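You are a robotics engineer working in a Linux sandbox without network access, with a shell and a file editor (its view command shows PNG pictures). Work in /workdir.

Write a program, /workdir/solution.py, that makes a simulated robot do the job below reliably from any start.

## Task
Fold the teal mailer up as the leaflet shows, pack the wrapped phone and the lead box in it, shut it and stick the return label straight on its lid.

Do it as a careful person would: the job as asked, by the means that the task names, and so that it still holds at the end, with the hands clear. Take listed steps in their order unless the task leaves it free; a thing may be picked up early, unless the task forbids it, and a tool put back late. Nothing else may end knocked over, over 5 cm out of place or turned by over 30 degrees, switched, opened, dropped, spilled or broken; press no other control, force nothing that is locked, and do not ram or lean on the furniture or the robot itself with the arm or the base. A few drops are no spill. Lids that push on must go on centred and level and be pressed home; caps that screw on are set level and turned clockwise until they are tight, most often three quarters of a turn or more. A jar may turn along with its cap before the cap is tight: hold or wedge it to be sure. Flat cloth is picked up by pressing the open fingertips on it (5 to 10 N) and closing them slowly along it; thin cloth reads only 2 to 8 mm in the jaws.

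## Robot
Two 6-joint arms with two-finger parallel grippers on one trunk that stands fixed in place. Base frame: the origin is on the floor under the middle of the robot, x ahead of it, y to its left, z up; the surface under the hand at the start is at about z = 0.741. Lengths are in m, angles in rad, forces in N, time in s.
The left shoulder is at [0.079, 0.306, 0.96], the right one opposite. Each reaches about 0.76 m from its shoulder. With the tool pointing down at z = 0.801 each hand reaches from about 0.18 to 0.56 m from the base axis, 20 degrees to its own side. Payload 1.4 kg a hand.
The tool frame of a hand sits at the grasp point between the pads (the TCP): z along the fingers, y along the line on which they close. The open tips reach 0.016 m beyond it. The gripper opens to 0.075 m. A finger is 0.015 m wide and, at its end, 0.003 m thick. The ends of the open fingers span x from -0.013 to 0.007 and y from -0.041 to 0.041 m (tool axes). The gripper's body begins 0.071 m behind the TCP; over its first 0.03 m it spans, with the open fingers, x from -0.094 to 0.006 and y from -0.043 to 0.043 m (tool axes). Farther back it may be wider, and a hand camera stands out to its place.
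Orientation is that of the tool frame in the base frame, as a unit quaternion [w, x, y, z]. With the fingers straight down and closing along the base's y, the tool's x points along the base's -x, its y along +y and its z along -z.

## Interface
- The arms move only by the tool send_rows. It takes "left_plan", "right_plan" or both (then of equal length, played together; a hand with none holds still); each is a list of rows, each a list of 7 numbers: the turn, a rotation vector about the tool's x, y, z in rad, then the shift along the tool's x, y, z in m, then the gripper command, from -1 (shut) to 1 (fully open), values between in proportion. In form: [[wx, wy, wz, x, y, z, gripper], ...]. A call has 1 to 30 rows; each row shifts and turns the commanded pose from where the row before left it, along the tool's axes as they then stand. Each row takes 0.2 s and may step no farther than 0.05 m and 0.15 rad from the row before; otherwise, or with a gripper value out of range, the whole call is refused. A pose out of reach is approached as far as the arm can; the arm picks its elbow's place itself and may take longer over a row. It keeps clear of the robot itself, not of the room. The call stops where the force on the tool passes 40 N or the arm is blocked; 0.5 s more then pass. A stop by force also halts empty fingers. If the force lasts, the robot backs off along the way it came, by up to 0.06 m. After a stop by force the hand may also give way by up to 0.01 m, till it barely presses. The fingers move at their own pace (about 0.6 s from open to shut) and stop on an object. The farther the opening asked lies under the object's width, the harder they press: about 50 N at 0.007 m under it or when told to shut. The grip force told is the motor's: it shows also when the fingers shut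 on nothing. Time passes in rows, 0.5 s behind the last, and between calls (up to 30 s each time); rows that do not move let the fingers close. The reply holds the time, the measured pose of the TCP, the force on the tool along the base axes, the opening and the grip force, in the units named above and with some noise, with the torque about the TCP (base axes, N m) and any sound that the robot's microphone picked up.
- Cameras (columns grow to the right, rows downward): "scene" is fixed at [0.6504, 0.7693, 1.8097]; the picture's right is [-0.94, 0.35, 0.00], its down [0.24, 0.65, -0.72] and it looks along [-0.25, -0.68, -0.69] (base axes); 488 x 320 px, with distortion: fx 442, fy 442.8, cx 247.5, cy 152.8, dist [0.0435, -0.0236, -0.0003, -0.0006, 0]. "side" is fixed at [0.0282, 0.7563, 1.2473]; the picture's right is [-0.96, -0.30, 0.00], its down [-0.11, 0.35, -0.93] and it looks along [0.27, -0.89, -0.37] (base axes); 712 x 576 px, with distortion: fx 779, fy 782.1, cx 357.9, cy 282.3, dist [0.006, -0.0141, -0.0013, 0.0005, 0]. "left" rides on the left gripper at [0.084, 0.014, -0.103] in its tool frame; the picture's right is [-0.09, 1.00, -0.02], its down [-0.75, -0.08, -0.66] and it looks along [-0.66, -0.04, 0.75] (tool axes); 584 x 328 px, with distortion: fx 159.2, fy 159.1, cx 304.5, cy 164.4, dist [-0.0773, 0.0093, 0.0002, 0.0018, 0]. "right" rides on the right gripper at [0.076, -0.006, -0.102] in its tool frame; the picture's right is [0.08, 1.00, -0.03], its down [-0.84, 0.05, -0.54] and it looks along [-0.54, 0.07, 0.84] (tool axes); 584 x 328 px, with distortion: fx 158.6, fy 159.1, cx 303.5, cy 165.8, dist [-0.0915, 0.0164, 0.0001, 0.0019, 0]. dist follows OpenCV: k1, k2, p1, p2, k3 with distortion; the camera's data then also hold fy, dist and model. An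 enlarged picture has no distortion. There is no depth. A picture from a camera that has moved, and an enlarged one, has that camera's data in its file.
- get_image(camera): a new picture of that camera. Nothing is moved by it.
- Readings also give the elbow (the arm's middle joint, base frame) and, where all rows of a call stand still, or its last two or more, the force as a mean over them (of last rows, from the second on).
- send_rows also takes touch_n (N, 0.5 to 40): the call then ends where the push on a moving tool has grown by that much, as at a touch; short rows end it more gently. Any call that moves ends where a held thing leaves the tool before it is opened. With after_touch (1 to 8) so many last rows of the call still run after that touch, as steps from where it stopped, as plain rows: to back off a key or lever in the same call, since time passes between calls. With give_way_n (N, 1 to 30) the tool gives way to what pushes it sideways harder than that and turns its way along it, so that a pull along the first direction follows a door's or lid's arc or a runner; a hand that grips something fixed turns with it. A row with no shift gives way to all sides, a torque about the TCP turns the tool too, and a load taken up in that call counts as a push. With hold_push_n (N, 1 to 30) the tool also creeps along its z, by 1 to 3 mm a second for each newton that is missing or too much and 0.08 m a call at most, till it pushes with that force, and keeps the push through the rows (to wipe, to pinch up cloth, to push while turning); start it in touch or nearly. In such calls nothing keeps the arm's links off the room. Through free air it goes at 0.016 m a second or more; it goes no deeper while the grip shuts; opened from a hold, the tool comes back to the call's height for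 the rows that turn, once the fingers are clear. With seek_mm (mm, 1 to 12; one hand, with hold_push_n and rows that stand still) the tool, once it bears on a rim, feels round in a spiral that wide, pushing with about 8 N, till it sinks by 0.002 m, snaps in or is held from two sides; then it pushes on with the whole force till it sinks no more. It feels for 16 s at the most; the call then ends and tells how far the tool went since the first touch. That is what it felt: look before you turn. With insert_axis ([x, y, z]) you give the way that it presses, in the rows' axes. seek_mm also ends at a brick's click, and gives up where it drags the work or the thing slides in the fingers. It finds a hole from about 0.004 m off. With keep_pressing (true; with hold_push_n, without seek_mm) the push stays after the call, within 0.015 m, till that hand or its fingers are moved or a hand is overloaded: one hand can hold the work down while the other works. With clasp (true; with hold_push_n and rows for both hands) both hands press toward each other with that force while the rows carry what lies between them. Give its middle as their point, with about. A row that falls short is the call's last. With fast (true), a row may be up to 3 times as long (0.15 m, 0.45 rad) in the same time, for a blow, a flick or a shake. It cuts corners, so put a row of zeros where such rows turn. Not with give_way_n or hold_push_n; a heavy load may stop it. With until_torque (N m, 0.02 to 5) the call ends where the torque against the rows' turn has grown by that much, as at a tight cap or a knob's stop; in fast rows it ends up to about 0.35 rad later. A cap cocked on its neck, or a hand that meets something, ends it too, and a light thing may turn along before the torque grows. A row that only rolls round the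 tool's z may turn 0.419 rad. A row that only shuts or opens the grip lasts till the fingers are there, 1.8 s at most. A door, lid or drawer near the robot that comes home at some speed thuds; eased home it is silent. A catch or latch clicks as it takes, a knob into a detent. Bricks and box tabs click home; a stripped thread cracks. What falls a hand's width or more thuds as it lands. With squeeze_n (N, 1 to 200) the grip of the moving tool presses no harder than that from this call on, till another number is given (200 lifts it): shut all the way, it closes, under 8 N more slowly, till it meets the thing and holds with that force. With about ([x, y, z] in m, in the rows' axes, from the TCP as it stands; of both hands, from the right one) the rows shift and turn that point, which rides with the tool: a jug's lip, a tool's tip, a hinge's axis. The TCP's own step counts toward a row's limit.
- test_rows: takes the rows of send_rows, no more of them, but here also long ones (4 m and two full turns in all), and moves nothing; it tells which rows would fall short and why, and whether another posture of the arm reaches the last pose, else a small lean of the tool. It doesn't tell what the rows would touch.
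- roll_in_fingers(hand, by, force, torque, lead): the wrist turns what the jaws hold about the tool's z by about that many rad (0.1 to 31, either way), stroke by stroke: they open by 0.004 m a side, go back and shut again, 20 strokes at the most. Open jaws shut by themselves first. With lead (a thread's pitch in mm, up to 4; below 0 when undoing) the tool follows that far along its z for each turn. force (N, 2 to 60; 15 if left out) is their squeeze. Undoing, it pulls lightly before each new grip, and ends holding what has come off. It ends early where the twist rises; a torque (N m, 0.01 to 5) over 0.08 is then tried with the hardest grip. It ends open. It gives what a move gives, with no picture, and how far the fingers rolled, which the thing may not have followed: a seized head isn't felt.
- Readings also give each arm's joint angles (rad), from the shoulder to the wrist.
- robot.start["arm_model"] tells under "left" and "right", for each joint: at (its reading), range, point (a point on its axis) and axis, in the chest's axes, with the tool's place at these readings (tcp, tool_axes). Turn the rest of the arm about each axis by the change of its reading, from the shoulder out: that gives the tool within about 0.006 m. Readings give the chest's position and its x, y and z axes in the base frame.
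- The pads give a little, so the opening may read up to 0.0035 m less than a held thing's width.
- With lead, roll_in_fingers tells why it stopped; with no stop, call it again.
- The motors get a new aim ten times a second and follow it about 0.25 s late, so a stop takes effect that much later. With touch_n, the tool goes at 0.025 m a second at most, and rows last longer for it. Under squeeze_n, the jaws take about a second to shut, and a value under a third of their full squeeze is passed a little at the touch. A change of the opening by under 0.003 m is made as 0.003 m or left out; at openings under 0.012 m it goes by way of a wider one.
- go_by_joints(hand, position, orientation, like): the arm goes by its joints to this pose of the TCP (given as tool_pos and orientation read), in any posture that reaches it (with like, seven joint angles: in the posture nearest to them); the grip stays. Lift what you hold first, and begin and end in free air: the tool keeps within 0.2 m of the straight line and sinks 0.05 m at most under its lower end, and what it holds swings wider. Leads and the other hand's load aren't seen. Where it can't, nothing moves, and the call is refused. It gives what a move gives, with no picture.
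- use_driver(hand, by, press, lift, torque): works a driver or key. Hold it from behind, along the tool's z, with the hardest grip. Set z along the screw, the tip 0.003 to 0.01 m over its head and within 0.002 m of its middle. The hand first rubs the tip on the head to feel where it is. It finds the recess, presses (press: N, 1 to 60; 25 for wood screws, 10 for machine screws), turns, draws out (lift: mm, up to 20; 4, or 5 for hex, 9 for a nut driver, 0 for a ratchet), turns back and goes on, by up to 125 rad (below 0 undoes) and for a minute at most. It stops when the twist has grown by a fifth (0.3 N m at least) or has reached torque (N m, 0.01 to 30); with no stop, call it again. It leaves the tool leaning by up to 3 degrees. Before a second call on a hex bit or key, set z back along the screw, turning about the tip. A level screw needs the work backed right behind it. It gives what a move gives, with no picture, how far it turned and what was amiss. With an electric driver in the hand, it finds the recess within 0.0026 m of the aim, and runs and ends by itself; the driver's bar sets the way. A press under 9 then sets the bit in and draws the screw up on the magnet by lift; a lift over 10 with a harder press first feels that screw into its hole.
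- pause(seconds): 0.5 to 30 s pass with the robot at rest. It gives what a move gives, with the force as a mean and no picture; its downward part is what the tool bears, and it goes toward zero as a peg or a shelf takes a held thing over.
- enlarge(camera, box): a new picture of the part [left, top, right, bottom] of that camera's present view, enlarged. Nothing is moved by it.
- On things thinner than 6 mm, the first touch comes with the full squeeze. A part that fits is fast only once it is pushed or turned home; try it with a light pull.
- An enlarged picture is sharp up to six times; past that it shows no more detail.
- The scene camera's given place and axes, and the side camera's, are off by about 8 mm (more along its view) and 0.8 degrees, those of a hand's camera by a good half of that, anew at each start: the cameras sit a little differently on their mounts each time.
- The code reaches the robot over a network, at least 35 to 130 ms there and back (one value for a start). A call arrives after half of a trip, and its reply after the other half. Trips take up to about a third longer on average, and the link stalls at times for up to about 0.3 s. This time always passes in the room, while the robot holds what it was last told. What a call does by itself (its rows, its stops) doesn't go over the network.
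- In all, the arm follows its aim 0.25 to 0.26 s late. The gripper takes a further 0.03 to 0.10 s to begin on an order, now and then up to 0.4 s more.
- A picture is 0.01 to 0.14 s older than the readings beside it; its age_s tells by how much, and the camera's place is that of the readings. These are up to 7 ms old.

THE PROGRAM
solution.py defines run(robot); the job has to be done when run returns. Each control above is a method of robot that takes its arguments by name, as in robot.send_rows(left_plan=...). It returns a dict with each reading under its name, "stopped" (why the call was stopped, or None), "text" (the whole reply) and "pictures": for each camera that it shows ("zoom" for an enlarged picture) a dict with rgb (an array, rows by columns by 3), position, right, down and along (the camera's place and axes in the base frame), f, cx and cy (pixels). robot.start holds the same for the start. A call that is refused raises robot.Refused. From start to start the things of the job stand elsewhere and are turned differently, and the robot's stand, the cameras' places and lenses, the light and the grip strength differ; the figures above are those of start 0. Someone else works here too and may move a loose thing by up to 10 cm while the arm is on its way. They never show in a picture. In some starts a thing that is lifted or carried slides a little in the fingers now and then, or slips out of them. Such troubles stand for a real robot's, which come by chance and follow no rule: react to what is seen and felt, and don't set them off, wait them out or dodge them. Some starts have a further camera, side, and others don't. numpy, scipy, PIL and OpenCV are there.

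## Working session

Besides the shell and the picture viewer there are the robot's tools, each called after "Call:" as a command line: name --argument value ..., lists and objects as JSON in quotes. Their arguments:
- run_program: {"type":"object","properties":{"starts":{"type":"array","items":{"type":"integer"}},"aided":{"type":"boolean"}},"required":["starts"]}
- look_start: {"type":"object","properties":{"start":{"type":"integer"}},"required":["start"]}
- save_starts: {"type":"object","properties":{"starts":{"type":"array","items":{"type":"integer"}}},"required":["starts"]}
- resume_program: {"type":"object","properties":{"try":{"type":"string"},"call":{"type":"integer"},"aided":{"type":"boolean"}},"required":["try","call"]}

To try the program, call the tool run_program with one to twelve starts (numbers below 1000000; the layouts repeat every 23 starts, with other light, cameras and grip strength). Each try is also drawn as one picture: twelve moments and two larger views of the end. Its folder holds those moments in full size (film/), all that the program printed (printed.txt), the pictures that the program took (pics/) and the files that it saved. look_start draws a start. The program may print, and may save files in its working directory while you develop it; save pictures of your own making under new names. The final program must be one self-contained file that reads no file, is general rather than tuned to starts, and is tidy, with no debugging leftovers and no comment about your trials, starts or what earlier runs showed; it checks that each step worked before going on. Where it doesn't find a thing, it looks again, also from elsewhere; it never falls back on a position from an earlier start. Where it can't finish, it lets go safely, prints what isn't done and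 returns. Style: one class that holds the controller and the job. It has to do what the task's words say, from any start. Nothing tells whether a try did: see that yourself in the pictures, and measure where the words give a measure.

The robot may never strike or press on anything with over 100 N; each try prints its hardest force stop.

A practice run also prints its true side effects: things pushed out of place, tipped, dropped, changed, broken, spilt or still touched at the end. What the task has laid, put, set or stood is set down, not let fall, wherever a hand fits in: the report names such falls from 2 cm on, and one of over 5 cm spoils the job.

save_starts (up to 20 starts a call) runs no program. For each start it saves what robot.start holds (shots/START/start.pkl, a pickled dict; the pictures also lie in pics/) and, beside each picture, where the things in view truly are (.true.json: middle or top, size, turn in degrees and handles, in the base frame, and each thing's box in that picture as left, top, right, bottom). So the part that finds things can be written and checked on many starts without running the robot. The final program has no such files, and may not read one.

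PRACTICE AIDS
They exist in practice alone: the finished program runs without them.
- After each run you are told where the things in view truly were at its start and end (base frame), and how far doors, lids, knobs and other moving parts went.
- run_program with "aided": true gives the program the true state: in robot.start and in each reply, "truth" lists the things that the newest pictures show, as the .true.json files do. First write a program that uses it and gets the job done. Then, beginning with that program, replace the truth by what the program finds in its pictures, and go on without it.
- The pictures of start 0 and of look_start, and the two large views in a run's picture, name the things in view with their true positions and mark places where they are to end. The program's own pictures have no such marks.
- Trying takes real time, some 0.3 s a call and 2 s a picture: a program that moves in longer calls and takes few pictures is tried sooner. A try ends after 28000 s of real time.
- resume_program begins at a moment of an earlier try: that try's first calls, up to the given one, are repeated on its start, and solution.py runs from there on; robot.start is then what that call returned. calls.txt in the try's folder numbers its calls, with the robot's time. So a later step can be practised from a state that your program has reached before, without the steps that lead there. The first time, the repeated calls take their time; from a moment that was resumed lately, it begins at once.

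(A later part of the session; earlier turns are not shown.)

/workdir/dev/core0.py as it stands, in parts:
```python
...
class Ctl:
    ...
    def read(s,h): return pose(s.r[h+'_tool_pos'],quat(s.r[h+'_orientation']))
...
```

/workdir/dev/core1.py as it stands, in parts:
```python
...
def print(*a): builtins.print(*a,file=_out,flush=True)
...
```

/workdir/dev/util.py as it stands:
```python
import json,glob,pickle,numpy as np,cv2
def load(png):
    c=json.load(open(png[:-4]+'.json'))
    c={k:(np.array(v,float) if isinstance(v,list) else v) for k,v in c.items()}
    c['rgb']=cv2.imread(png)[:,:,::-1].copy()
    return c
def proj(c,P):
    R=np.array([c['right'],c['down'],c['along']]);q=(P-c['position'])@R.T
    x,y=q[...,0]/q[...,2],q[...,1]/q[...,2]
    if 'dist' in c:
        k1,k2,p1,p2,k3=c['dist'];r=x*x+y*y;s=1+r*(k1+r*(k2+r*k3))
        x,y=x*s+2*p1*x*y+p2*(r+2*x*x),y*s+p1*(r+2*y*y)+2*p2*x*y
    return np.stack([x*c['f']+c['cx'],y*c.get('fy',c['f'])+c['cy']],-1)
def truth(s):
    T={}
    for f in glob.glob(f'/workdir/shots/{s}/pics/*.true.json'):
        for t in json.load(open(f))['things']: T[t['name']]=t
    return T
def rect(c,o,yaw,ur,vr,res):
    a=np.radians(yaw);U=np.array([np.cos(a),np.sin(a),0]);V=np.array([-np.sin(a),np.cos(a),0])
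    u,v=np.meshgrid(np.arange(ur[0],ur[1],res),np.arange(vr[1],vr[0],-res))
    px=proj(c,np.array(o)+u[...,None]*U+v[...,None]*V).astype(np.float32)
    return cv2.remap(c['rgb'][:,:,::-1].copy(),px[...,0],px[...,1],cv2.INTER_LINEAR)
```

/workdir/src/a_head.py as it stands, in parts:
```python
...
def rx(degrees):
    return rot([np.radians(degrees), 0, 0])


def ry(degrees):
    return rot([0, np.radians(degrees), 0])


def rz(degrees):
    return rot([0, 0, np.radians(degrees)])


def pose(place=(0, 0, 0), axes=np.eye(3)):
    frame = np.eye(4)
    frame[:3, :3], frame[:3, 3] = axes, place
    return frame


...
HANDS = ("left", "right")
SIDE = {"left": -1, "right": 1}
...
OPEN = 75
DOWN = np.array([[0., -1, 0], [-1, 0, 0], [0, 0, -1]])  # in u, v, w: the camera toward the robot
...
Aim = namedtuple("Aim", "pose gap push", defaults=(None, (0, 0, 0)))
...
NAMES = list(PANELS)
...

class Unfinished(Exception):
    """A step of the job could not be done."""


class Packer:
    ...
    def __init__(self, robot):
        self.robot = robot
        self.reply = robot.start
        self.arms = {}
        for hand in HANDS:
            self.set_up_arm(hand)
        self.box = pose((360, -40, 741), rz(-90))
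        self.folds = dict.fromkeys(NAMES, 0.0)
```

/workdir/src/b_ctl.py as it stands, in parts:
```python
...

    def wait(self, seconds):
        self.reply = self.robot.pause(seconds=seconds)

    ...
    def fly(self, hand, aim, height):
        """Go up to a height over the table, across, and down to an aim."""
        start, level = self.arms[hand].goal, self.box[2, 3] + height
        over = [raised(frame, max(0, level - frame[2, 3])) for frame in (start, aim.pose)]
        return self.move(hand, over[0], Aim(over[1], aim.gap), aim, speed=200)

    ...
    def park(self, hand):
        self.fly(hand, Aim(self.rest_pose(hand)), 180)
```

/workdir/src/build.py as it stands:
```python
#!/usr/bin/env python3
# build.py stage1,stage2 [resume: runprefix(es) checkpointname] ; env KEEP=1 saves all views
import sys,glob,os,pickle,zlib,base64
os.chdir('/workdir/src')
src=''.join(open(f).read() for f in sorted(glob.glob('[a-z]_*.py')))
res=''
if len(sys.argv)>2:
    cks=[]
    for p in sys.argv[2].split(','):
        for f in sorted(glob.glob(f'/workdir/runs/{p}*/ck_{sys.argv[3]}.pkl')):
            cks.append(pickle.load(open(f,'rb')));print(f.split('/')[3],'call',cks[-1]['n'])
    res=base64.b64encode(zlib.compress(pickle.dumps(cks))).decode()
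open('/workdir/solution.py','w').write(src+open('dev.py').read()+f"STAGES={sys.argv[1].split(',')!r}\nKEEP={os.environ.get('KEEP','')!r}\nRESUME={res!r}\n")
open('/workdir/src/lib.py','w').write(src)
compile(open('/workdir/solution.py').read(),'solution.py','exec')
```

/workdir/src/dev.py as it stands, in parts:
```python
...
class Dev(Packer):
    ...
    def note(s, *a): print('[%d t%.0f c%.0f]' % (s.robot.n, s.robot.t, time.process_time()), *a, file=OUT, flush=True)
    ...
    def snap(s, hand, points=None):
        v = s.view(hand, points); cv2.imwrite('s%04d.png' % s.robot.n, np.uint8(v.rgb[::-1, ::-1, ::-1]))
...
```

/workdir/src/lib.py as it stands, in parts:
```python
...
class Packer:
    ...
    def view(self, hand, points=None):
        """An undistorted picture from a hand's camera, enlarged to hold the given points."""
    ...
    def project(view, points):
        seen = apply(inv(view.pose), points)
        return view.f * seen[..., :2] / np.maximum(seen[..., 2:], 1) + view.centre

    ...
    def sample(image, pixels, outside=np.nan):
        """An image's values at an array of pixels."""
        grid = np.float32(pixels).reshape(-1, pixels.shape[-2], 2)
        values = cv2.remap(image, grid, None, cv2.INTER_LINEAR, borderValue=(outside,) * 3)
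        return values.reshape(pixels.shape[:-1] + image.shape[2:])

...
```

View /workdir/view/a.png

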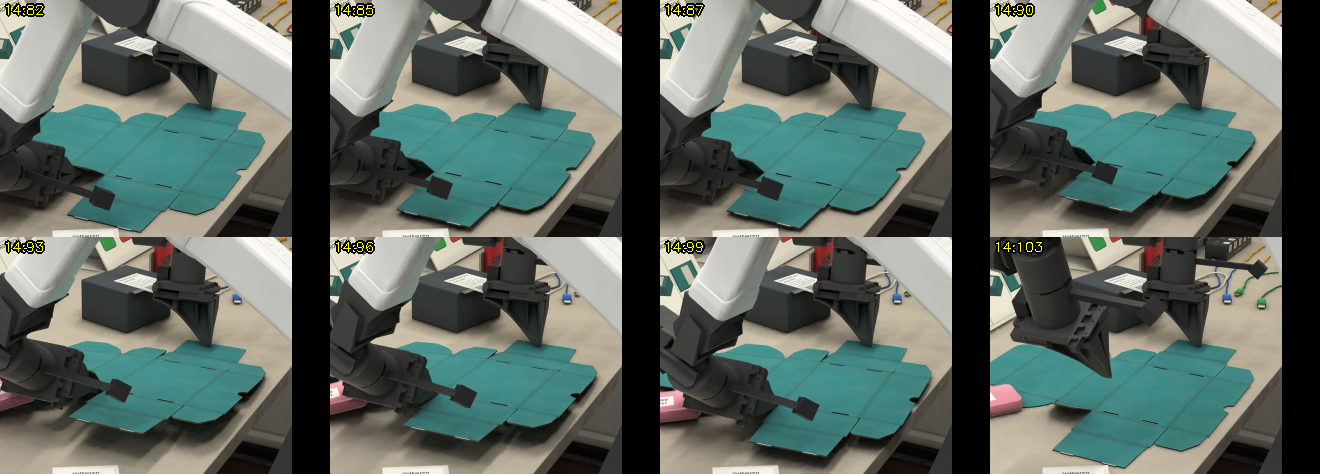

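```bash
cd /workdir/dev; cat lay.py; python3 lay.py; ls -t ../view | head -3
```

```text
from util import *
exec(open('core0.py').read());exec(open('vis0.py').read())
names={}
tiles=[]
for s in range(23):
    T=truth(s);res=.004
    c=load(f'/workdir/shots/{s}/pics/000_scene.png');z=T['teal mailer']['centre'][2]
    im=rect(c,[0,0,z],-90,(-.55,.65),(0.05,.95),res)
    px=lambda p:np.int32(np.c_[(.55-p[:,1])/res,(.95-p[:,0])/res])
    for n,t in T.items():
        names.setdefault(n,[]).append(s)
        if n.startswith('teal mailer ') or 'centre' not in t: continue
        R=rz(t.get('yaw',0))[:2,:2];o=np.array(t['centre'][:2])
        P=OUT if n=='teal mailer' else np.array([[1,1],[1,-1],[-1,-1],[-1,1]])*np.array(t['size'][:2])/2
        cv2.polylines(im,[px(P@R.T+o)],True,(0,255,255),1)
    cv2.polylines(im,[px(OUT@rz(-90)[:2,:2].T+[.34,-.02])],True,(0,0,255),1)
    cv2.putText(im,str(s),(3,14),0,.5,(0,0,255),2);tiles.append(im)
tiles.append(tiles[0]*0)
cv2.imwrite('../view/a.png',np.vstack([np.hstack(tiles[i:i+6]) for i in range(0,24,6)]))
print({k:len(v) for k,v in names.items() if not k.startswith('teal mailer ')})
for k,t in truth(14).items():
    if not k.startswith('teal mailer '): print({a:b for a,b in t.items() if a!='box'})
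{'teal mailer': 23, 'wrapped phone': 23, 'lead box': 23, 'return label': 23, 'label feeder': 6, 'green wide plug': 2, 'blue wide plug': 2, 'blue small plug': 2, 'green small plug': 1}
{'name': 'teal mailer', 'centre': [0.36, -0.04, 0.737], 'size': [0.181, 0.112, 0.002], 'yaw': -100.0, 'tilt': 0, 'foot_top_z': [0.736, 0.738]}
{'name': 'wrapped phone', 'centre': [0.601, 0.161, 0.744], 'size': [0.138, 0.058, 0.017], 'yaw': -140.0, 'tilt': 0, 'foot_top_z': [0.736, 0.753]}
{'name': 'lead box', 'centre': [0.392, 0.243, 0.745], 'size': [0.078, 0.041, 0.019], 'yaw': -154.0, 'tilt': 0, 'foot_top_z': [0.736, 0.755]}
{'name': 'return label', 'centre': [0.521, -0.296, 0.811], 'size': [0.06, 0.09, 0.0], 'yaw': -110.0, 'tilt': 0, 'foot_top_z': [0.81, 0.812]}
a.png
blank_raw.png
sides.png
```

View /workdir/view/a.png

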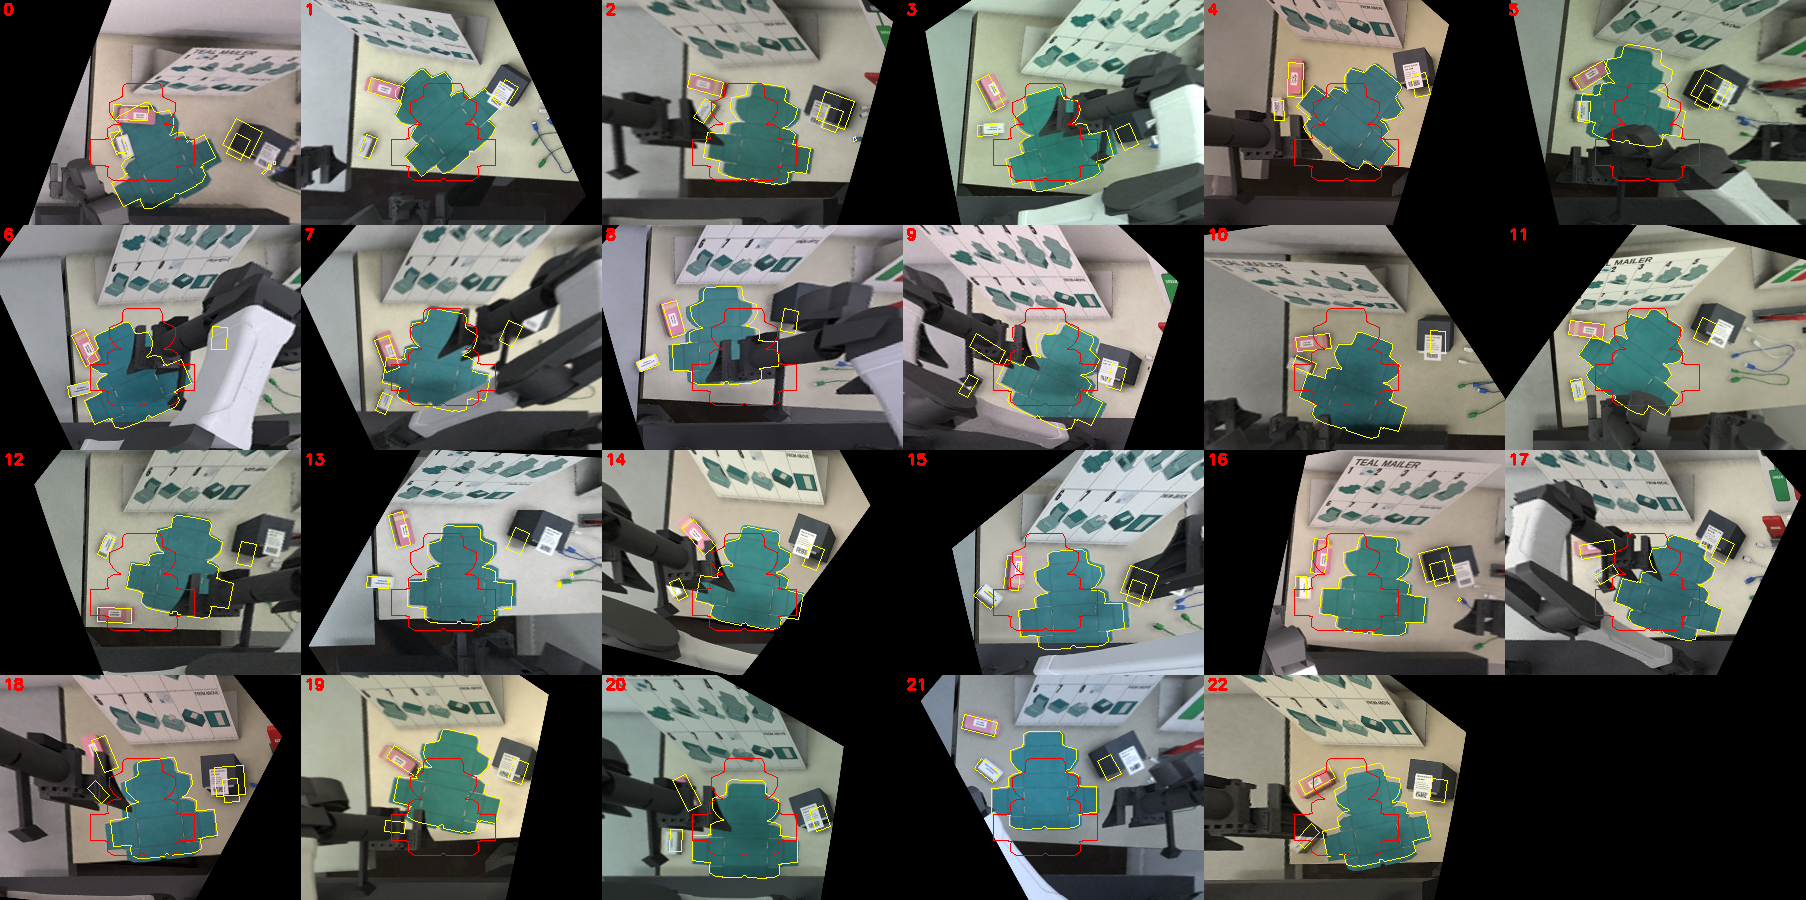

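```bash
cd /workdir/dev; python3 - <<'E'
from util import *
tiles=[]
for s in list(range(24))+[37,44,60]:
    T=truth(s);c=load(f'/workdir/shots/{s}/pics/000_left.png');t=T['lead box']
    im=rect(c,[t['centre'][0],t['centre'][1],t['foot_top_z'][1]],-90,(-.12,.12),(-.12,.12),.0015)
    cv2.putText(im,str(s),(3,14),0,.5,(0,0,255),2);tiles.append(im[:160,:160])
    print(s,t['size'],T['wrapped phone']['size'],T['teal mailer']['size'][:2],end=' | ')
cv2.imwrite('../view/a.png',np.vstack([np.hstack(tiles[i:i+9]) for i in range(0,27,9)]))
E
```

```text
0 [0.087, 0.046, 0.019] [0.138, 0.058, 0.017] [0.181, 0.112] | 1 [0.087, 0.046, 0.021] [0.138, 0.058, 0.017] [0.181, 0.112] | 2 [0.09, 0.047, 0.019] [0.138, 0.058, 0.017] [0.181, 0.112] | 3 [0.079, 0.042, 0.02] [0.138, 0.058, 0.017] [0.181, 0.112] | 4 [0.078, 0.041, 0.019] [0.138, 0.058, 0.017] [0.181, 0.112] | 5 [0.082, 0.043, 0.019] [0.138, 0.058, 0.017] [0.181, 0.112] | 6 [0.086, 0.045, 0.021] [0.138, 0.058, 0.017] [0.181, 0.112] | 7 [0.078, 0.041, 0.019] [0.138, 0.058, 0.017] [0.181, 0.112] | 8 [0.08, 0.042, 0.02] [0.138, 0.058, 0.017] [0.181, 0.112] | 9 [0.082, 0.043, 0.02] [0.138, 0.058, 0.017] [0.181, 0.112] | 10 [0.087, 0.046, 0.021] [0.138, 0.058, 0.017] [0.181, 0.112] | 11 [0.079, 0.042, 0.021] [0.138, 0.058, 0.017] [0.181, 0.112] | 12 [0.08, 0.042, 0.019] [0.138, 0.058, 0.017] [0.181, 0.112] | 13 [0.087, 0.045, 0.019] [0.138, 0.058, 0.017] [0.181, 0.112] | 14 [0.078, 0.041, 0.019] [0.138, 0.058, 0.017] [0.181, 0.112] | 15 [0.088, 0.046, 0.021] [0.138, 0.058, 0.017] [0.181, 0.112] | 16 [0.085, 0.045, 0.021] [0.138, 0.058, 0.017] [0.181, 0.112] | 17 [0.086, 0.045, 0.019] [0.138, 0.058, 0.017] [0.181, 0.112] | 18 [0.083, 0.044, 0.021] [0.138, 0.058, 0.017] [0.181, 0.112] | 19 [0.081, 0.042, 0.019] [0.138, 0.058, 0.017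] [0.181, 0.112] | 20 [0.089, 0.047, 0.02] [0.138, 0.058, 0.017] [0.181, 0.112] | 21 [0.09, 0.047, 0.02] [0.138, 0.058, 0.017] [0.181, 0.112] | 22 [0.091, 0.048, 0.021] [0.138, 0.058, 0.017] [0.181, 0.112] | 23 [0.087, 0.046, 0.019] [0.138, 0.058, 0.017] [0.181, 0.112] | 37 [0.078, 0.041, 0.019] [0.138, 0.058, 0.017] [0.181, 0.112] | 44 [0.09, 0.047, 0.02] [0.138, 0.058, 0.017] [0.181, 0.112] | 60 [0.078, 0.041, 0.019] [0.138, 0.058, 0.017] [0.181, 0.112] | 
```

View /workdir/view/a.png

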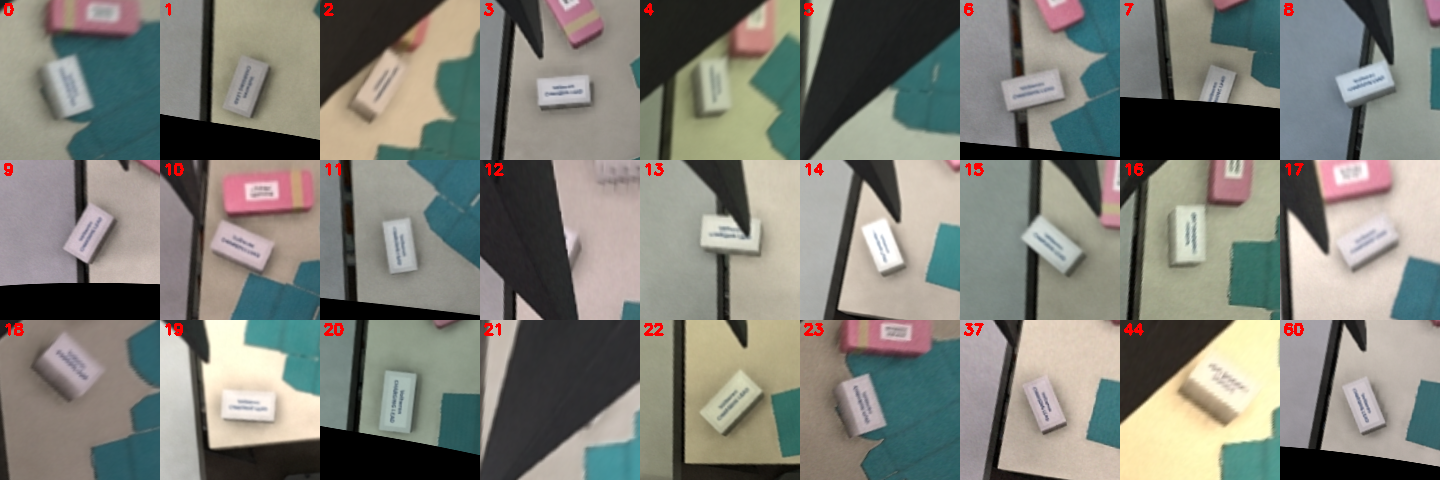

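```bash
cd /workdir/src; python3 - <<'E'
s=open('a_head.py').read()
s=s.replace('''class Unfinished(Exception):''','''# ---------------------------------------------------------------- the loose things


def closing(image, size):
    return cv2.morphologyEx(image, cv2.MORPH_CLOSE, cv2.getStructuringElement(cv2.MORPH_ELLIPSE, (size, size)))


def pink(rgb):
    redness = (rgb[..., 0] - rgb[..., 1]) / (rgb[..., 0] + rgb[..., 1] + 20)
    plain = redness[(rgb.min(2) > 60) & (abs(redness) < 0.12)]
    return redness > 0.12 + (np.median(plain) if plain.size else 0)


def ink(rgb):
    """Where there is print on something pale, and how blue it is."""
    paper = closing(rgb, 13) + 10
    depth = 1 - (rgb + 10) / paper
    pale = (paper.min(2) > 80) & (paper[..., 0] > 0.72 * paper[..., 1]) & (paper[..., 1] > 0.72 * paper[..., 0])
    return pale & (depth[..., 0] > 0.13), 1 - depth[..., 2] / (depth[..., 0] + 1e-3)


def blue_print(rgb):
    printed, blueness = ink(rgb)
    return printed & (blueness > 0.3)


def black_print(rgb):
    printed, blueness = ink(rgb)
    return printed & (blueness < 0.3)


# A thing is known by a mark on its top: a test for the mark's pixels, and the mark's length and width.
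Thing = namedtuple("Thing", "name size mark mark_size squeeze")
PHONE = Thing("wrapped phone", (138, 58, 17), pink, (138, 58), 20)
LEAD_BOX = Thing("lead box", (85, 45, 20), blue_print, (62, 19), 8)
LABEL = Thing("return label", (90, 60, 74), black_print, (78, 50), 15)


class Unfinished(Exception):''')
s=s.replace("        self.folds = dict.fromkeys(NAMES, 0.0)\n","        self.folds = dict.fromkeys(NAMES, 0.0)\n        self.places = {}\n")
open('a_head.py','w').write(s)
s=open('b_ctl.py').read()
s=s.replace('''    def wait(self''','''    def limit_squeeze(self, hand, force):
        row = [0] * 6 + [2 * self.arms[hand].gap / OPEN - 1]
        self.reply = self.robot.send_rows(**{hand + "_plan": [row]}, squeeze_n=force)

    def opening(self, hand):
        return 1e3 * self.reply[hand + "_finger_gap"]

    def wait(self''')
open('b_ctl.py','w').write(s)
E
cat > d_things.py <<'E'

    # ------------------------------------------------------------ loose things

    def spot(self, view, thing, around, half):
        """The pose of a thing's top, if a view shows it within a square around a point at that height."""
        steps = np.arange(-half, half + 1.0)
        grid = np.dstack([*np.meshgrid(steps, steps), np.zeros((len(steps),) * 2)]) + around
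        rgb = cv2.GaussianBlur(self.sample(view.rgb, self.project(view, grid), 0), (0, 0), 0.7)
        mask = closing(np.uint8(thing.mark(rgb)), 15)
        mask = cv2.morphologyEx(mask, cv2.MORPH_OPEN, np.ones((4, 4), np.uint8))
        best, least = None, 1
        for contour in cv2.findContours(mask, cv2.RETR_EXTERNAL, cv2.CHAIN_APPROX_SIMPLE)[0]:
            middle, size, angle = cv2.minAreaRect(contour)
            misfit = abs(np.sort(size)[::-1] - thing.mark_size).max() / 12
            self.dbg.append((np.round(np.add(middle,around[:2])-half),np.round(size),round(angle))) if min(size)>10 and max(size)>40 else 0
            if misfit < least and cv2.contourArea(contour) > 0.55 * np.prod(size):
                best, least = pose(around + np.r_[np.subtract(middle, half), 0], rz(angle + 90 * (size[1] > size[0]))), misfit
        self.dbgim=(rgb,mask)
        return best
E
python3 - <<'E'
s=open('x_exp.py').read()
s+='''    def sv(self):
        z=self.box[2,3]
        for h in HANDS:
            s=SIDE[h]
            for x,y,out,back,roll in ((400,350,0,0,90),(420,280,22,0,90),(500,280,10,30,60)):
                self.fly(h,Aim(pose((x,-s*y,z+200),rz(-90)@ry(s*out)@rx(back)@rz(s*roll)@DOWN),75),180)
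                self.snap(h,np.array([(a,-s*b,z+20) for a in (200,780) for b in (30,450)]))
                self.note(h,x,y,{n:(self.robot.truth[n]['centre'],self.robot.truth[n]['yaw']) for n in ('wrapped phone','lead box','return label') if n in self.robot.fresh})
            self.park(h)

'''
open('x_exp.py','w').write(s)
E
KEEP=1 ./build.py calibrate,sv
```

```text
(no output)
```

Call:
run_program --starts '[5,9,19,21]' --aided true

```text
start 5: the program ran to its end; ended at 94 s after 68 calls; force stops 1, the hardest at 51 N; side effects: none; picture: runs/030_start5/film.png
truly, at the start (base frame, m): teal mailer middle [0.491, 0.044, 0.747], turned -100.0 degrees; wrapped phone middle [0.649, 0.201, 0.756], turned -59.0 degrees; teal mailer inside top [0.495, 0.043, 0.748], turned -100.0 degrees; lead box middle [0.503, 0.232, 0.758], turned 179.0 degrees; return label middle [0.56, -0.257, 0.821], turned -119.0 degrees; teal mailer right front ear middle [0.39, -0.053, 0.748], turned to -0.0 degrees (shut 90.0, open 0.0); teal mailer right inner wall middle [0.46, -0.136, 0.747], turned to -0.0 degrees (shut 90.0, open 0.0); teal mailer right wall top middle [0.465, -0.105, 0.747], turned to -0.0 degrees (shut 90.0, open 0.0); teal mailer right outer wall middle [0.471, -0.074, 0.747], turned to -0.0 degrees (shut 90.0, open 0.0); teal mailer front wall middle [0.408, 0.058, 0.747], turned to 0.0 degrees (shut 90.0, open 0.0); teal mailer right back ear middle [0.554, -0.082, 0.747], turned to 0.0 degrees (shut 90.0, open 0.0); teal mailer back wall middle [0.575, 0.029, 0.747], turned to -0.0 degrees (shut 90.0, open 0.0); teal mailer left front ear middle [0.428, 0.169, 0.747], turned to -0.0 degrees (shut 90.0, open 0.0); label feeder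 middle [0.593, -0.275, 0.784], turned -119.0 degrees; teal mailer right lid wing middle [0.641, -0.088, 0.748], turned to 0.0 degrees (shut 90.0, open 0.0); teal mailer left outer wall middle [0.512, 0.162, 0.747], turned to -0.0 degrees (shut 90.0, open 0.0)
truly, at the end (base frame, m): teal mailer middle [0.491, 0.044, 0.747], turned -100.0 degrees; wrapped phone middle [0.649, 0.201, 0.756], turned -59.0 degrees; teal mailer inside top [0.495, 0.043, 0.748], turned -100.0 degrees; lead box middle [0.503, 0.232, 0.758], turned 179.0 degrees; return label middle [0.56, -0.257, 0.821], turned -119.0 degrees; label feeder middle [0.593, -0.275, 0.784], turned -119.0 degrees; white wide plug middle [0.518, -0.392, 0.751], turned 161.0 degrees; white small plug middle [0.604, -0.476, 0.751], turned 160.0 degrees; blue small plug middle [0.481, -0.436, 0.75], turned 172.0 degrees; blue wide plug middle [0.463, -0.451, 0.751], turned 162.0 degrees; green small plug middle [0.415, -0.45, 0.751], turned 164.0 degrees; white lead middle [0.491, -0.537, 0.753]; teal mailer left front ear middle [0.428, 0.169, 0.747], turned to -0.0 degrees (shut 90.0, open 0.0); teal mailer right inner wall middle [0.46, -0.136, 0.747], turned to -0.0 degrees (shut 90.0, open 0.0); teal mailer right lid wing middle [0.641, -0.088, 0.748], turned to 0.0 degrees (shut 90.0, open 0.0); teal mailer right back ear middle [0.554, -0.082, 0.747], turned to 0.0 degrees (shut 90.0, open 0.0)
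truly, parts that move: teal mailer right front ear turns from 90 (shut) to 0 (open) degrees: -0 at the start, -0 to -0 on the way, -0 at the end; teal mailer right inner wall turns from 90 (shut) to 0 (open) degrees: -0 at the start, -0 to -0 on the way, -0 at the end; teal mailer right wall top turns from 90 (shut) to 0 (open) degrees: -0 at the start, -0 to -0 on the way, -0 at the end; teal mailer right outer wall turns from 90 (shut) to 0 (open) degrees: -0 at the start, -0 to -0 on the way, -0 at the end; teal mailer front wall turns from 90 (shut) to 0 (open) degrees: 0 at the start, 0 to 0 on the way, 0 at the end; teal mailer right back ear turns from 90 (shut) to 0 (open) degrees: 0 at the start, 0 to 0 on the way, 0 at the end; teal mailer back wall turns from 90 (shut) to 0 (open) degrees: -0 at the start, -0 to -0 on the way, -0 at the end; teal mailer left front ear turns from 90 (shut) to 0 (open) degrees: -0 at the start, -0 to -0 on the way, -0 at the end

start 9: the program ran to its end; ended at 104 s after 72 calls; force stops 0; side effects: none; picture: runs/030_start9/film.png
truly, at the start (base frame, m): teal mailer middle [0.28, -0.035, 0.745], turned -114.0 degrees; wrapped phone middle [0.454, 0.212, 0.752], turned -122.0 degrees; teal mailer inside top [0.284, -0.037, 0.746], turned -114.0 degrees; lead box middle [0.306, 0.288, 0.754], turned -31.0 degrees; return label middle [0.339, -0.304, 0.819], turned -105.0 degrees; teal mailer right back ear middle [0.31, -0.173, 0.745], turned to 0.0 degrees (shut 90.0, open 0.0); teal mailer left inner wall middle [0.354, 0.131, 0.745], turned to 0.0 degrees (shut 90.0, open 0.0); teal mailer left wall top middle [0.342, 0.103, 0.745], turned to 0.0 degrees (shut 90.0, open 0.0); teal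 mailer right outer wall middle [0.231, -0.145, 0.745], turned to -0.0 degrees (shut 90.0, open 0.0); teal mailer left front ear middle [0.25, 0.102, 0.745], turned to -0.0 degrees (shut 90.0, open 0.0); teal mailer left outer wall middle [0.329, 0.074, 0.745], turned to -0.0 degrees (shut 90.0, open 0.0); teal mailer right wall top middle [0.218, -0.174, 0.745], turned to 0.0 degrees (shut 90.0, open 0.0); teal mailer back wall middle [0.358, -0.07, 0.745], turned to -0.0 degrees (shut 90.0, open 0.0); teal mailer right lid wing middle [0.393, -0.2, 0.745], turned to 0.0 degrees (shut 90.0, open 0.0); teal mailer right inner wall middle [0.206, -0.202, 0.745], turned to 0.0 degrees (shut 90.0, open 0.0); teal mailer lid middle [0.434, -0.104, 0.745], turned to -0.0 degrees (shut 90.0, open 0.0)
truly, at the end (base frame, m): teal mailer middle [0.28, -0.035, 0.745], turned -114.0 degrees; wrapped phone middle [0.454, 0.212, 0.752], turned -122.0 degrees; teal mailer inside top [0.284, -0.037, 0.746], turned -114.0 degrees; lead box middle [0.306, 0.288, 0.754], turned -31.0 degrees; return label middle [0.339, -0.304, 0.819], turned -105.0 degrees; label feeder middle [0.376, -0.314, 0.781], turned -105.0 degrees; white wide plug middle [0.377, -0.43, 0.748], turned 161.0 degrees; white small plug middle [0.425, -0.415, 0.748], turned 164.0 degrees; blue small plug middle [0.348, -0.457, 0.748], turned -180.0 degrees; teal mailer right lid wing middle [0.393, -0.2, 0.745], turned to 0.0 degrees (shut 90.0, open 0.0); teal mailer left inner wall middle [0.354, 0.131, 0.745], turned to 0.0 degrees (shut 90.0, open 0.0); blue wide plug middle [0.326, -0.477, 0.748], turned 178.0 degrees; green small plug middle [0.227, -0.444, 0.748], turned 174.0 degrees; teal mailer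 right back ear middle [0.31, -0.173, 0.745], turned to 0.0 degrees (shut 90.0, open 0.0); teal mailer left wall top middle [0.342, 0.103, 0.745], turned to 0.0 degrees (shut 90.0, open 0.0); green wide plug middle [0.292, -0.497, 0.748], turned 127.0 degrees
truly, parts that move: teal mailer right back ear turns from 90 (shut) to 0 (open) degrees: 0 at the start, 0 to 0 on the way, 0 at the end; teal mailer left inner wall turns from 90 (shut) to 0 (open) degrees: 0 at the start, 0 to 0 on the way, 0 at the end; teal mailer left wall top turns from 90 (shut) to 0 (open) degrees: 0 at the start, 0 to 0 on the way, 0 at the end; teal mailer right outer wall turns from 90 (shut) to 0 (open) degrees: -0 at the start, -0 to -0 on the way, -0 at the end; teal mailer left front ear turns from 90 (shut) to 0 (open) degrees: -0 at the start, -0 to -0 on the way, -0 at the end; teal mailer left outer wall turns from 90 (shut) to 0 (open) degrees: -0 at the start, -0 to -0 on the way, -0 at the end; teal mailer right wall top turns from 90 (shut) to 0 (open) degrees: 0 at the start, 0 to 0 on the way, 0 at the end; teal mailer back wall turns from 90 (shut) to 0 (open) degrees: -0 at the start, -0 to -0 on the way, -0 at the end

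start 19: the program ran to its end; ended at 95 s after 68 calls; force stops 1, the hardest at 65 N; side effects: return label feed is still touched; picture: runs/030_start19/film.png
truly, at the start (base frame, m): teal mailer middle [0.451, -0.035, 0.749], turned -102.0 degrees; wrapped phone middle [0.607, 0.134, 0.757], turned -123.0 degrees; teal mailer inside top [0.455, -0.035, 0.75], turned -102.0 degrees; lead box middle [0.342, 0.175, 0.757], turned -96.0 degrees; return label middle [0.564, -0.318, 0.823], turned -109.0 degrees; teal mailer left front ear middle [0.392, 0.093, 0.749], turned to -0.0 degrees (shut 90.0, open 0.0); teal mailer right front ear middle [0.346, -0.128, 0.749], turned to -0.0 degrees (shut 90.0, open 0.0); teal mailer front wall middle [0.368, -0.017, 0.749], turned to 0.0 degrees (shut 90.0, open 0.0); teal mailer right wall top middle [0.42, -0.183, 0.749], turned to -0.0 degrees (shut 90.0, open 0.0); teal mailer right outer wall middle [0.426, -0.152, 0.749], turned to -0.0 degrees (shut 90.0, open 0.0); teal mailer right inner wall middle [0.413, -0.213, 0.749], turned to -0.0 degrees (shut 90.0, open 0.0); teal mailer left outer wall middle [0.475, 0.083, 0.749], turned to -0.0 degrees (shut 90.0, open 0.0); teal mailer left wall top middle [0.482, 0.113, 0.749], turned to -0.0 degrees (shut 90.0, open 0.0); teal mailer left inner wall middle [0.488, 0.144, 0.749], turned to -0.0 degrees (shut 90.0, open 0.0); teal mailer right back ear middle [0.509, -0.162, 0.749], turned to 0.0 degrees (shut 90.0, open 0.0); teal mailer left back ear middle [0.556, 0.059, 0.749], turned to -0.0 degrees (shut 90.0, open 0.0)
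truly, at the end (base frame, m): teal mailer middle [0.451, -0.035, 0.749], turned -102.0 degrees; wrapped phone middle [0.607, 0.134, 0.757], turned -123.0 degrees; teal mailer inside top [0.455, -0.035, 0.75], turned -102.0 degrees; lead box middle [0.342, 0.175, 0.757], turned -96.0 degrees; return label middle [0.599, -0.302, 0.823], turned -100.0 degrees; label feeder middle [0.636, -0.309, 0.785], turned -100.0 degrees; white small plug middle [0.631, -0.493, 0.752], turned -177.0 degrees; white wide plug middle [0.593, -0.495, 0.752], turned -177.0 degrees; teal mailer right lid wing middle [0.596, -0.172, 0.749], turned to 0.0 degrees (shut 90.0, open 0.0); teal mailer right back ear middle [0.509, -0.162, 0.749], turned to 0.0 degrees (shut 90.0, open 0.0); blue small plug middle [0.557, -0.554, 0.752], turned -130.0 degrees; blue wide plug middle [0.524, -0.545, 0.752], turned -176.0 degrees; green small plug middle [0.449, -0.489, 0.752], turned 146.0 degrees; teal mailer right inner wall middle [0.413, -0.213, 0.749], turned to -0.0 degrees (shut 90.0, open 0.0); teal mailer left front ear middle [0.392, 0.093, 0.749], turned to -0.0 degrees (shut 90.0, open 0.0); teal mailer right wall top middle [0.42, -0.183, 0.749], turned to -0.0 degrees (shut 90.0, open 0.0)
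truly, parts that move: teal mailer left front ear turns from 90 (shut) to 0 (open) degrees: -0 at the start, -0 to -0 on the way, -0 at the end; teal mailer right front ear turns from 90 (shut) to 0 (open) degrees: -0 at the start, -0 to -0 on the way, -0 at the end; teal mailer front wall turns from 90 (shut) to 0 (open) degrees: 0 at the start, 0 to 0 on the way, 0 at the end; teal mailer right wall top turns from 90 (shut) to 0 (open) degrees: -0 at the start, -0 to -0 on the way, -0 at the end; teal mailer right outer wall turns from 90 (shut) to 0 (open) degrees: -0 at the start, -0 to -0 on the way, -0 at the end; teal mailer right inner wall turns from 90 (shut) to 0 (open) degrees: -0 at the start, -0 to -0 on the way, -0 at the end; teal mailer left outer wall turns from 90 (shut) to 0 (open) degrees: -0 at the start, -0 to -0 on the way, -0 at the end; teal mailer left wall top turns from 90 (shut) to 0 (open) degrees: -0 at the start, -0 to -0 on the way, -0 at the end

start 21: the program ran to its end; ended at 93 s after 71 calls; force stops 0; side effects: none; picture: runs/030_start21/film.png
truly, at the start (base frame, m): teal mailer middle [0.448, -0.014, 0.731], turned -89.0 degrees; wrapped phone middle [0.748, 0.244, 0.739], turned 77.0 degrees; teal mailer inside top [0.452, -0.014, 0.732], turned -89.0 degrees; lead box middle [0.568, 0.214, 0.74], turned 52.0 degrees; return label middle [0.58, -0.275, 0.805], turned -62.0 degrees; teal mailer right front ear middle [0.367, -0.128, 0.731], turned to -0.0 degrees (shut 90.0, open 0.0); teal mailer front wall middle [0.364, -0.015, 0.731], turned to 0.0 degrees (shut 90.0, open 0.0); teal mailer right outer wall middle [0.45, -0.134, 0.731], turned to -0.0 degrees (shut 90.0, open 0.0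); teal mailer right wall top middle [0.451, -0.165, 0.731], turned to 0.0 degrees (shut 90.0, open 0.0); teal mailer right inner wall middle [0.451, -0.196, 0.731], turned to 0.0 degrees (shut 90.0, open 0.0); teal mailer left front ear middle [0.363, 0.098, 0.731], turned to -0.0 degrees (shut 90.0, open 0.0); teal mailer right back ear middle [0.533, -0.126, 0.731], turned to 0.0 degrees (shut 90.0, open 0.0); teal mailer back wall middle [0.533, -0.013, 0.731], turned to -0.0 degrees (shut 90.0, open 0.0); teal mailer left outer wall middle [0.446, 0.106, 0.731], turned to -0.0 degrees (shut 90.0, open 0.0); teal mailer left wall top middle [0.446, 0.137, 0.731], turned to 0.0 degrees (shut 90.0, open 0.0); teal mailer left back ear middle [0.53, 0.1, 0.731], turned to 0.0 degrees (shut 90.0, open 0.0)
truly, at the end (base frame, m): teal mailer middle [0.448, -0.014, 0.731], turned -89.0 degrees; wrapped phone middle [0.748, 0.244, 0.739], turned 77.0 degrees; teal mailer inside top [0.452, -0.014, 0.732], turned -89.0 degrees; lead box middle [0.568, 0.214, 0.74], turned 52.0 degrees; return label middle [0.58, -0.275, 0.805], turned -62.0 degrees; green wide plug middle [0.377, -0.452, 0.735], turned -152.0 degrees; green small plug middle [0.419, -0.427, 0.734], turned -141.0 degrees; blue wide plug middle [0.484, -0.417, 0.735], turned 172.0 degrees; blue small plug middle [0.504, -0.404, 0.734], turned 179.0 degrees; teal mailer right inner wall middle [0.451, -0.196, 0.731], turned to 0.0 degrees (shut 90.0, open 0.0); white wide plug middle [0.537, -0.428, 0.735], turned -141.0 degrees; green lead middle [0.452, -0.555, 0.734]; blue lead middle [0.481, -0.539, 0.732]; teal mailer right wall top middle [0.451, -0.165, 0.731], turned to 0.0 degrees (shut 90.0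, open 0.0); teal mailer left inner wall middle [0.445, 0.168, 0.731], turned to 0.0 degrees (shut 90.0, open 0.0); teal mailer right front ear middle [0.367, -0.128, 0.731], turned to -0.0 degrees (shut 90.0, open 0.0)
truly, parts that move: teal mailer right front ear turns from 90 (shut) to 0 (open) degrees: -0 at the start, -0 to -0 on the way, -0 at the end; teal mailer front wall turns from 90 (shut) to 0 (open) degrees: 0 at the start, 0 to 0 on the way, 0 at the end; teal mailer right outer wall turns from 90 (shut) to 0 (open) degrees: -0 at the start, -0 to -0 on the way, -0 at the end; teal mailer right wall top turns from 90 (shut) to 0 (open) degrees: 0 at the start, 0 to 0 on the way, 0 at the end; teal mailer right inner wall turns from 90 (shut) to 0 (open) degrees: 0 at the start, 0 to 0 on the way, 0 at the end; teal mailer left front ear turns from 90 (shut) to 0 (open) degrees: -0 at the start, -0 to -0 on the way, -0 at the end; teal mailer right back ear turns from 90 (shut) to 0 (open) degrees: 0 at the start, 0 to 0 on the way, 0 at the end; teal mailer back wall turns from 90 (shut) to 0 (open) degrees: -0 at the start, -0 to -0 on the way, -0 at the end
```

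```bash
cd /workdir; dev/L 30 6 290 | grep -v "left 4\|right 4\|left 5\|right 5"
```

```text
# 030_start19
[30 t36 c2] cal left 12 [2.2 1.6 3.1 5.  3.1 1.  1.8 2.5 3.5 2.  2.2 2.9] [447.1 -35.  736.7  -0.    0.   -1.8]
[55 t69 c3] cal right 12 [1.4 0.7 1.8 2.8 4.3 1.5 6.9 1.7 2.1 1.1 1.6 0.7] [441.2 -29.9 744.   -0.    0.   -1.8]
[56 t70 c3] == checkpoint calibrate call 56
  !! call 68 t95 ['right_plan'] STOP stopped in row 7 (right hand): the force on the tool passed its limit at 65 N (the readings are from after the stop); the commanded pose is now the measured one
[68 t95 c4] FAILED ^^^^^^^^^^^^^^^^^^^^^^^^^^^^^^^^^^^^
  File "solution.py", line 350, in move
    return self.move_both({hand: aims}, speed)
           ~~~~~~~~~~~~~~^^^^^^^^^^^^^^^^^^^^^
  File "solution.py", line 360, in move_both
    return self.send({hand: self.commands(hand, track) for hand, track in tracks.items()})
           ~~~~~~~~~^^^^^^^^^^^^^^^^^^^^^^^^^^^^^^^^^^^^^^^^^^^^^^^^^^^^^^^^^^^^^^^^^^^^^^
  File "solution.py", line 418, in send
    self.reply = self.robot.send_rows(**{hand + "_plan": rows[hand][k:k + 30] for hand in plans})
                 ~~~~~~~~~~~~~~~~~~~~^^^^^^^^^^^^^^^^^^^^^^^^^^^^^^^^^^^^^^^^^^^^^^^^^^^^^^^^^^^^
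  File "solution.py", line 833, in g
    if r['stopped'] and 'force on the tool' in r['text'] and STRICT: raise RuntimeError('force stop')
                                                                     ^^^^^^^^^^^^^^^^^^^^^^^^^^^^^^^^
RuntimeError: force stop

# 030_start21
[30 t33 c2] cal left 12 [0.6 1.1 2.2 1.5 3.2 1.5 1.5 0.6 0.8 0.5 0.9 1.2] [453.1  -6.6 731.6  -0.    0.   -1.5]
[55 t64 c3] cal right 12 [1.8 1.1 0.9 1.9 3.7 1.2 1.7 1.5 1.1 1.5 1.4 1.6] [440.3 -19.2 730.5  -0.    0.   -1.6]
[56 t65 c3] == checkpoint calibrate call 56
[71 t93 c4] == checkpoint sv call 71
# 030_start5
[30 t35 c2] cal left 12 [0.7 1.7 1.9 1.8 4.5 1.  1.6 1.3 1.1 1.  1.2 0.5] [487.1  55.2 747.7  -0.    0.   -1.7]
[55 t68 c4] cal right 12 [1.5 0.9 1.3 1.5 3.9 1.5 1.8 1.1 1.  1.  1.  0.8] [490.8  44.2 749.   -0.    0.   -1.7]
[56 t70 c4] == checkpoint calibrate call 56
  !! call 68 t94 ['right_plan'] STOP the right forearm leant on something, up to 15 N stopped in row 5 (right hand): the force on the tool passed its limit at 51 N (the readings are from after the stop); the commanded pose is now the measured one
[68 t94 c4] FAILED ^^^^^^^^^^^^^^^^^^^^^^^^^^^^^^^^^^^^
  File "solution.py", line 350, in move
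    return self.move_both({hand: aims}, speed)
           ~~~~~~~~~~~~~~^^^^^^^^^^^^^^^^^^^^^
  File "solution.py", line 360, in move_both
    return self.send({hand: self.commands(hand, track) for hand, track in tracks.items()})
           ~~~~~~~~~^^^^^^^^^^^^^^^^^^^^^^^^^^^^^^^^^^^^^^^^^^^^^^^^^^^^^^^^^^^^^^^^^^^^^^
  File "solution.py", line 418, in send
    self.reply = self.robot.send_rows(**{hand + "_plan": rows[hand][k:k + 30] for hand in plans})
                 ~~~~~~~~~~~~~~~~~~~~^^^^^^^^^^^^^^^^^^^^^^^^^^^^^^^^^^^^^^^^^^^^^^^^^^^^^^^^^^^^
  File "solution.py", line 833, in g
    if r['stopped'] and 'force on the tool' in r['text'] and STRICT: raise RuntimeError('force stop')
                                                                     ^^^^^^^^^^^^^^^^^^^^^^^^^^^^^^^^
RuntimeError: force stop

# 030_start9
[30 t34 c2] cal left 12 [0.9 1.2 0.5 1.2 2.8 1.1 1.4 1.1 1.  1.2 1.  0.9] [266.8 -39.2 747.4  -0.    0.   -2. ]
[55 t67 c3] cal right 12 [0.9 1.3 1.4 0.7 1.4 0.6 1.  1.3 0.9 0.6 0.8 0.9] [283.6 -31.4 743.7  -0.    0.   -2. ]
[56 t69 c3] == checkpoint calibrate call 56
  !! call 66 t90 ['right_plan'] STOP the right forearm leant on something, up to 48 N hardest press of base, trunk or arm so far: 47 N stopped in row 7 (right hand): the arm was blocked (forearm on something outside); the commanded pose is now the me
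  !! call 68 t97 ['right_plan']  the right forearm leant on something, up to 11 N hardest press of base, trunk or arm so far: 47 N
  !! call 69 t99 ['right_plan']  hardest press of base, trunk or arm so far: 47 N
  !! call 71 t103 ['right_plan']  hardest press of base, trunk or arm so far: 47 N
  !! call 72 t104 []  hardest press of base, trunk or arm so far: 47 N
[72 t104 c4] == checkpoint sv call 72
```

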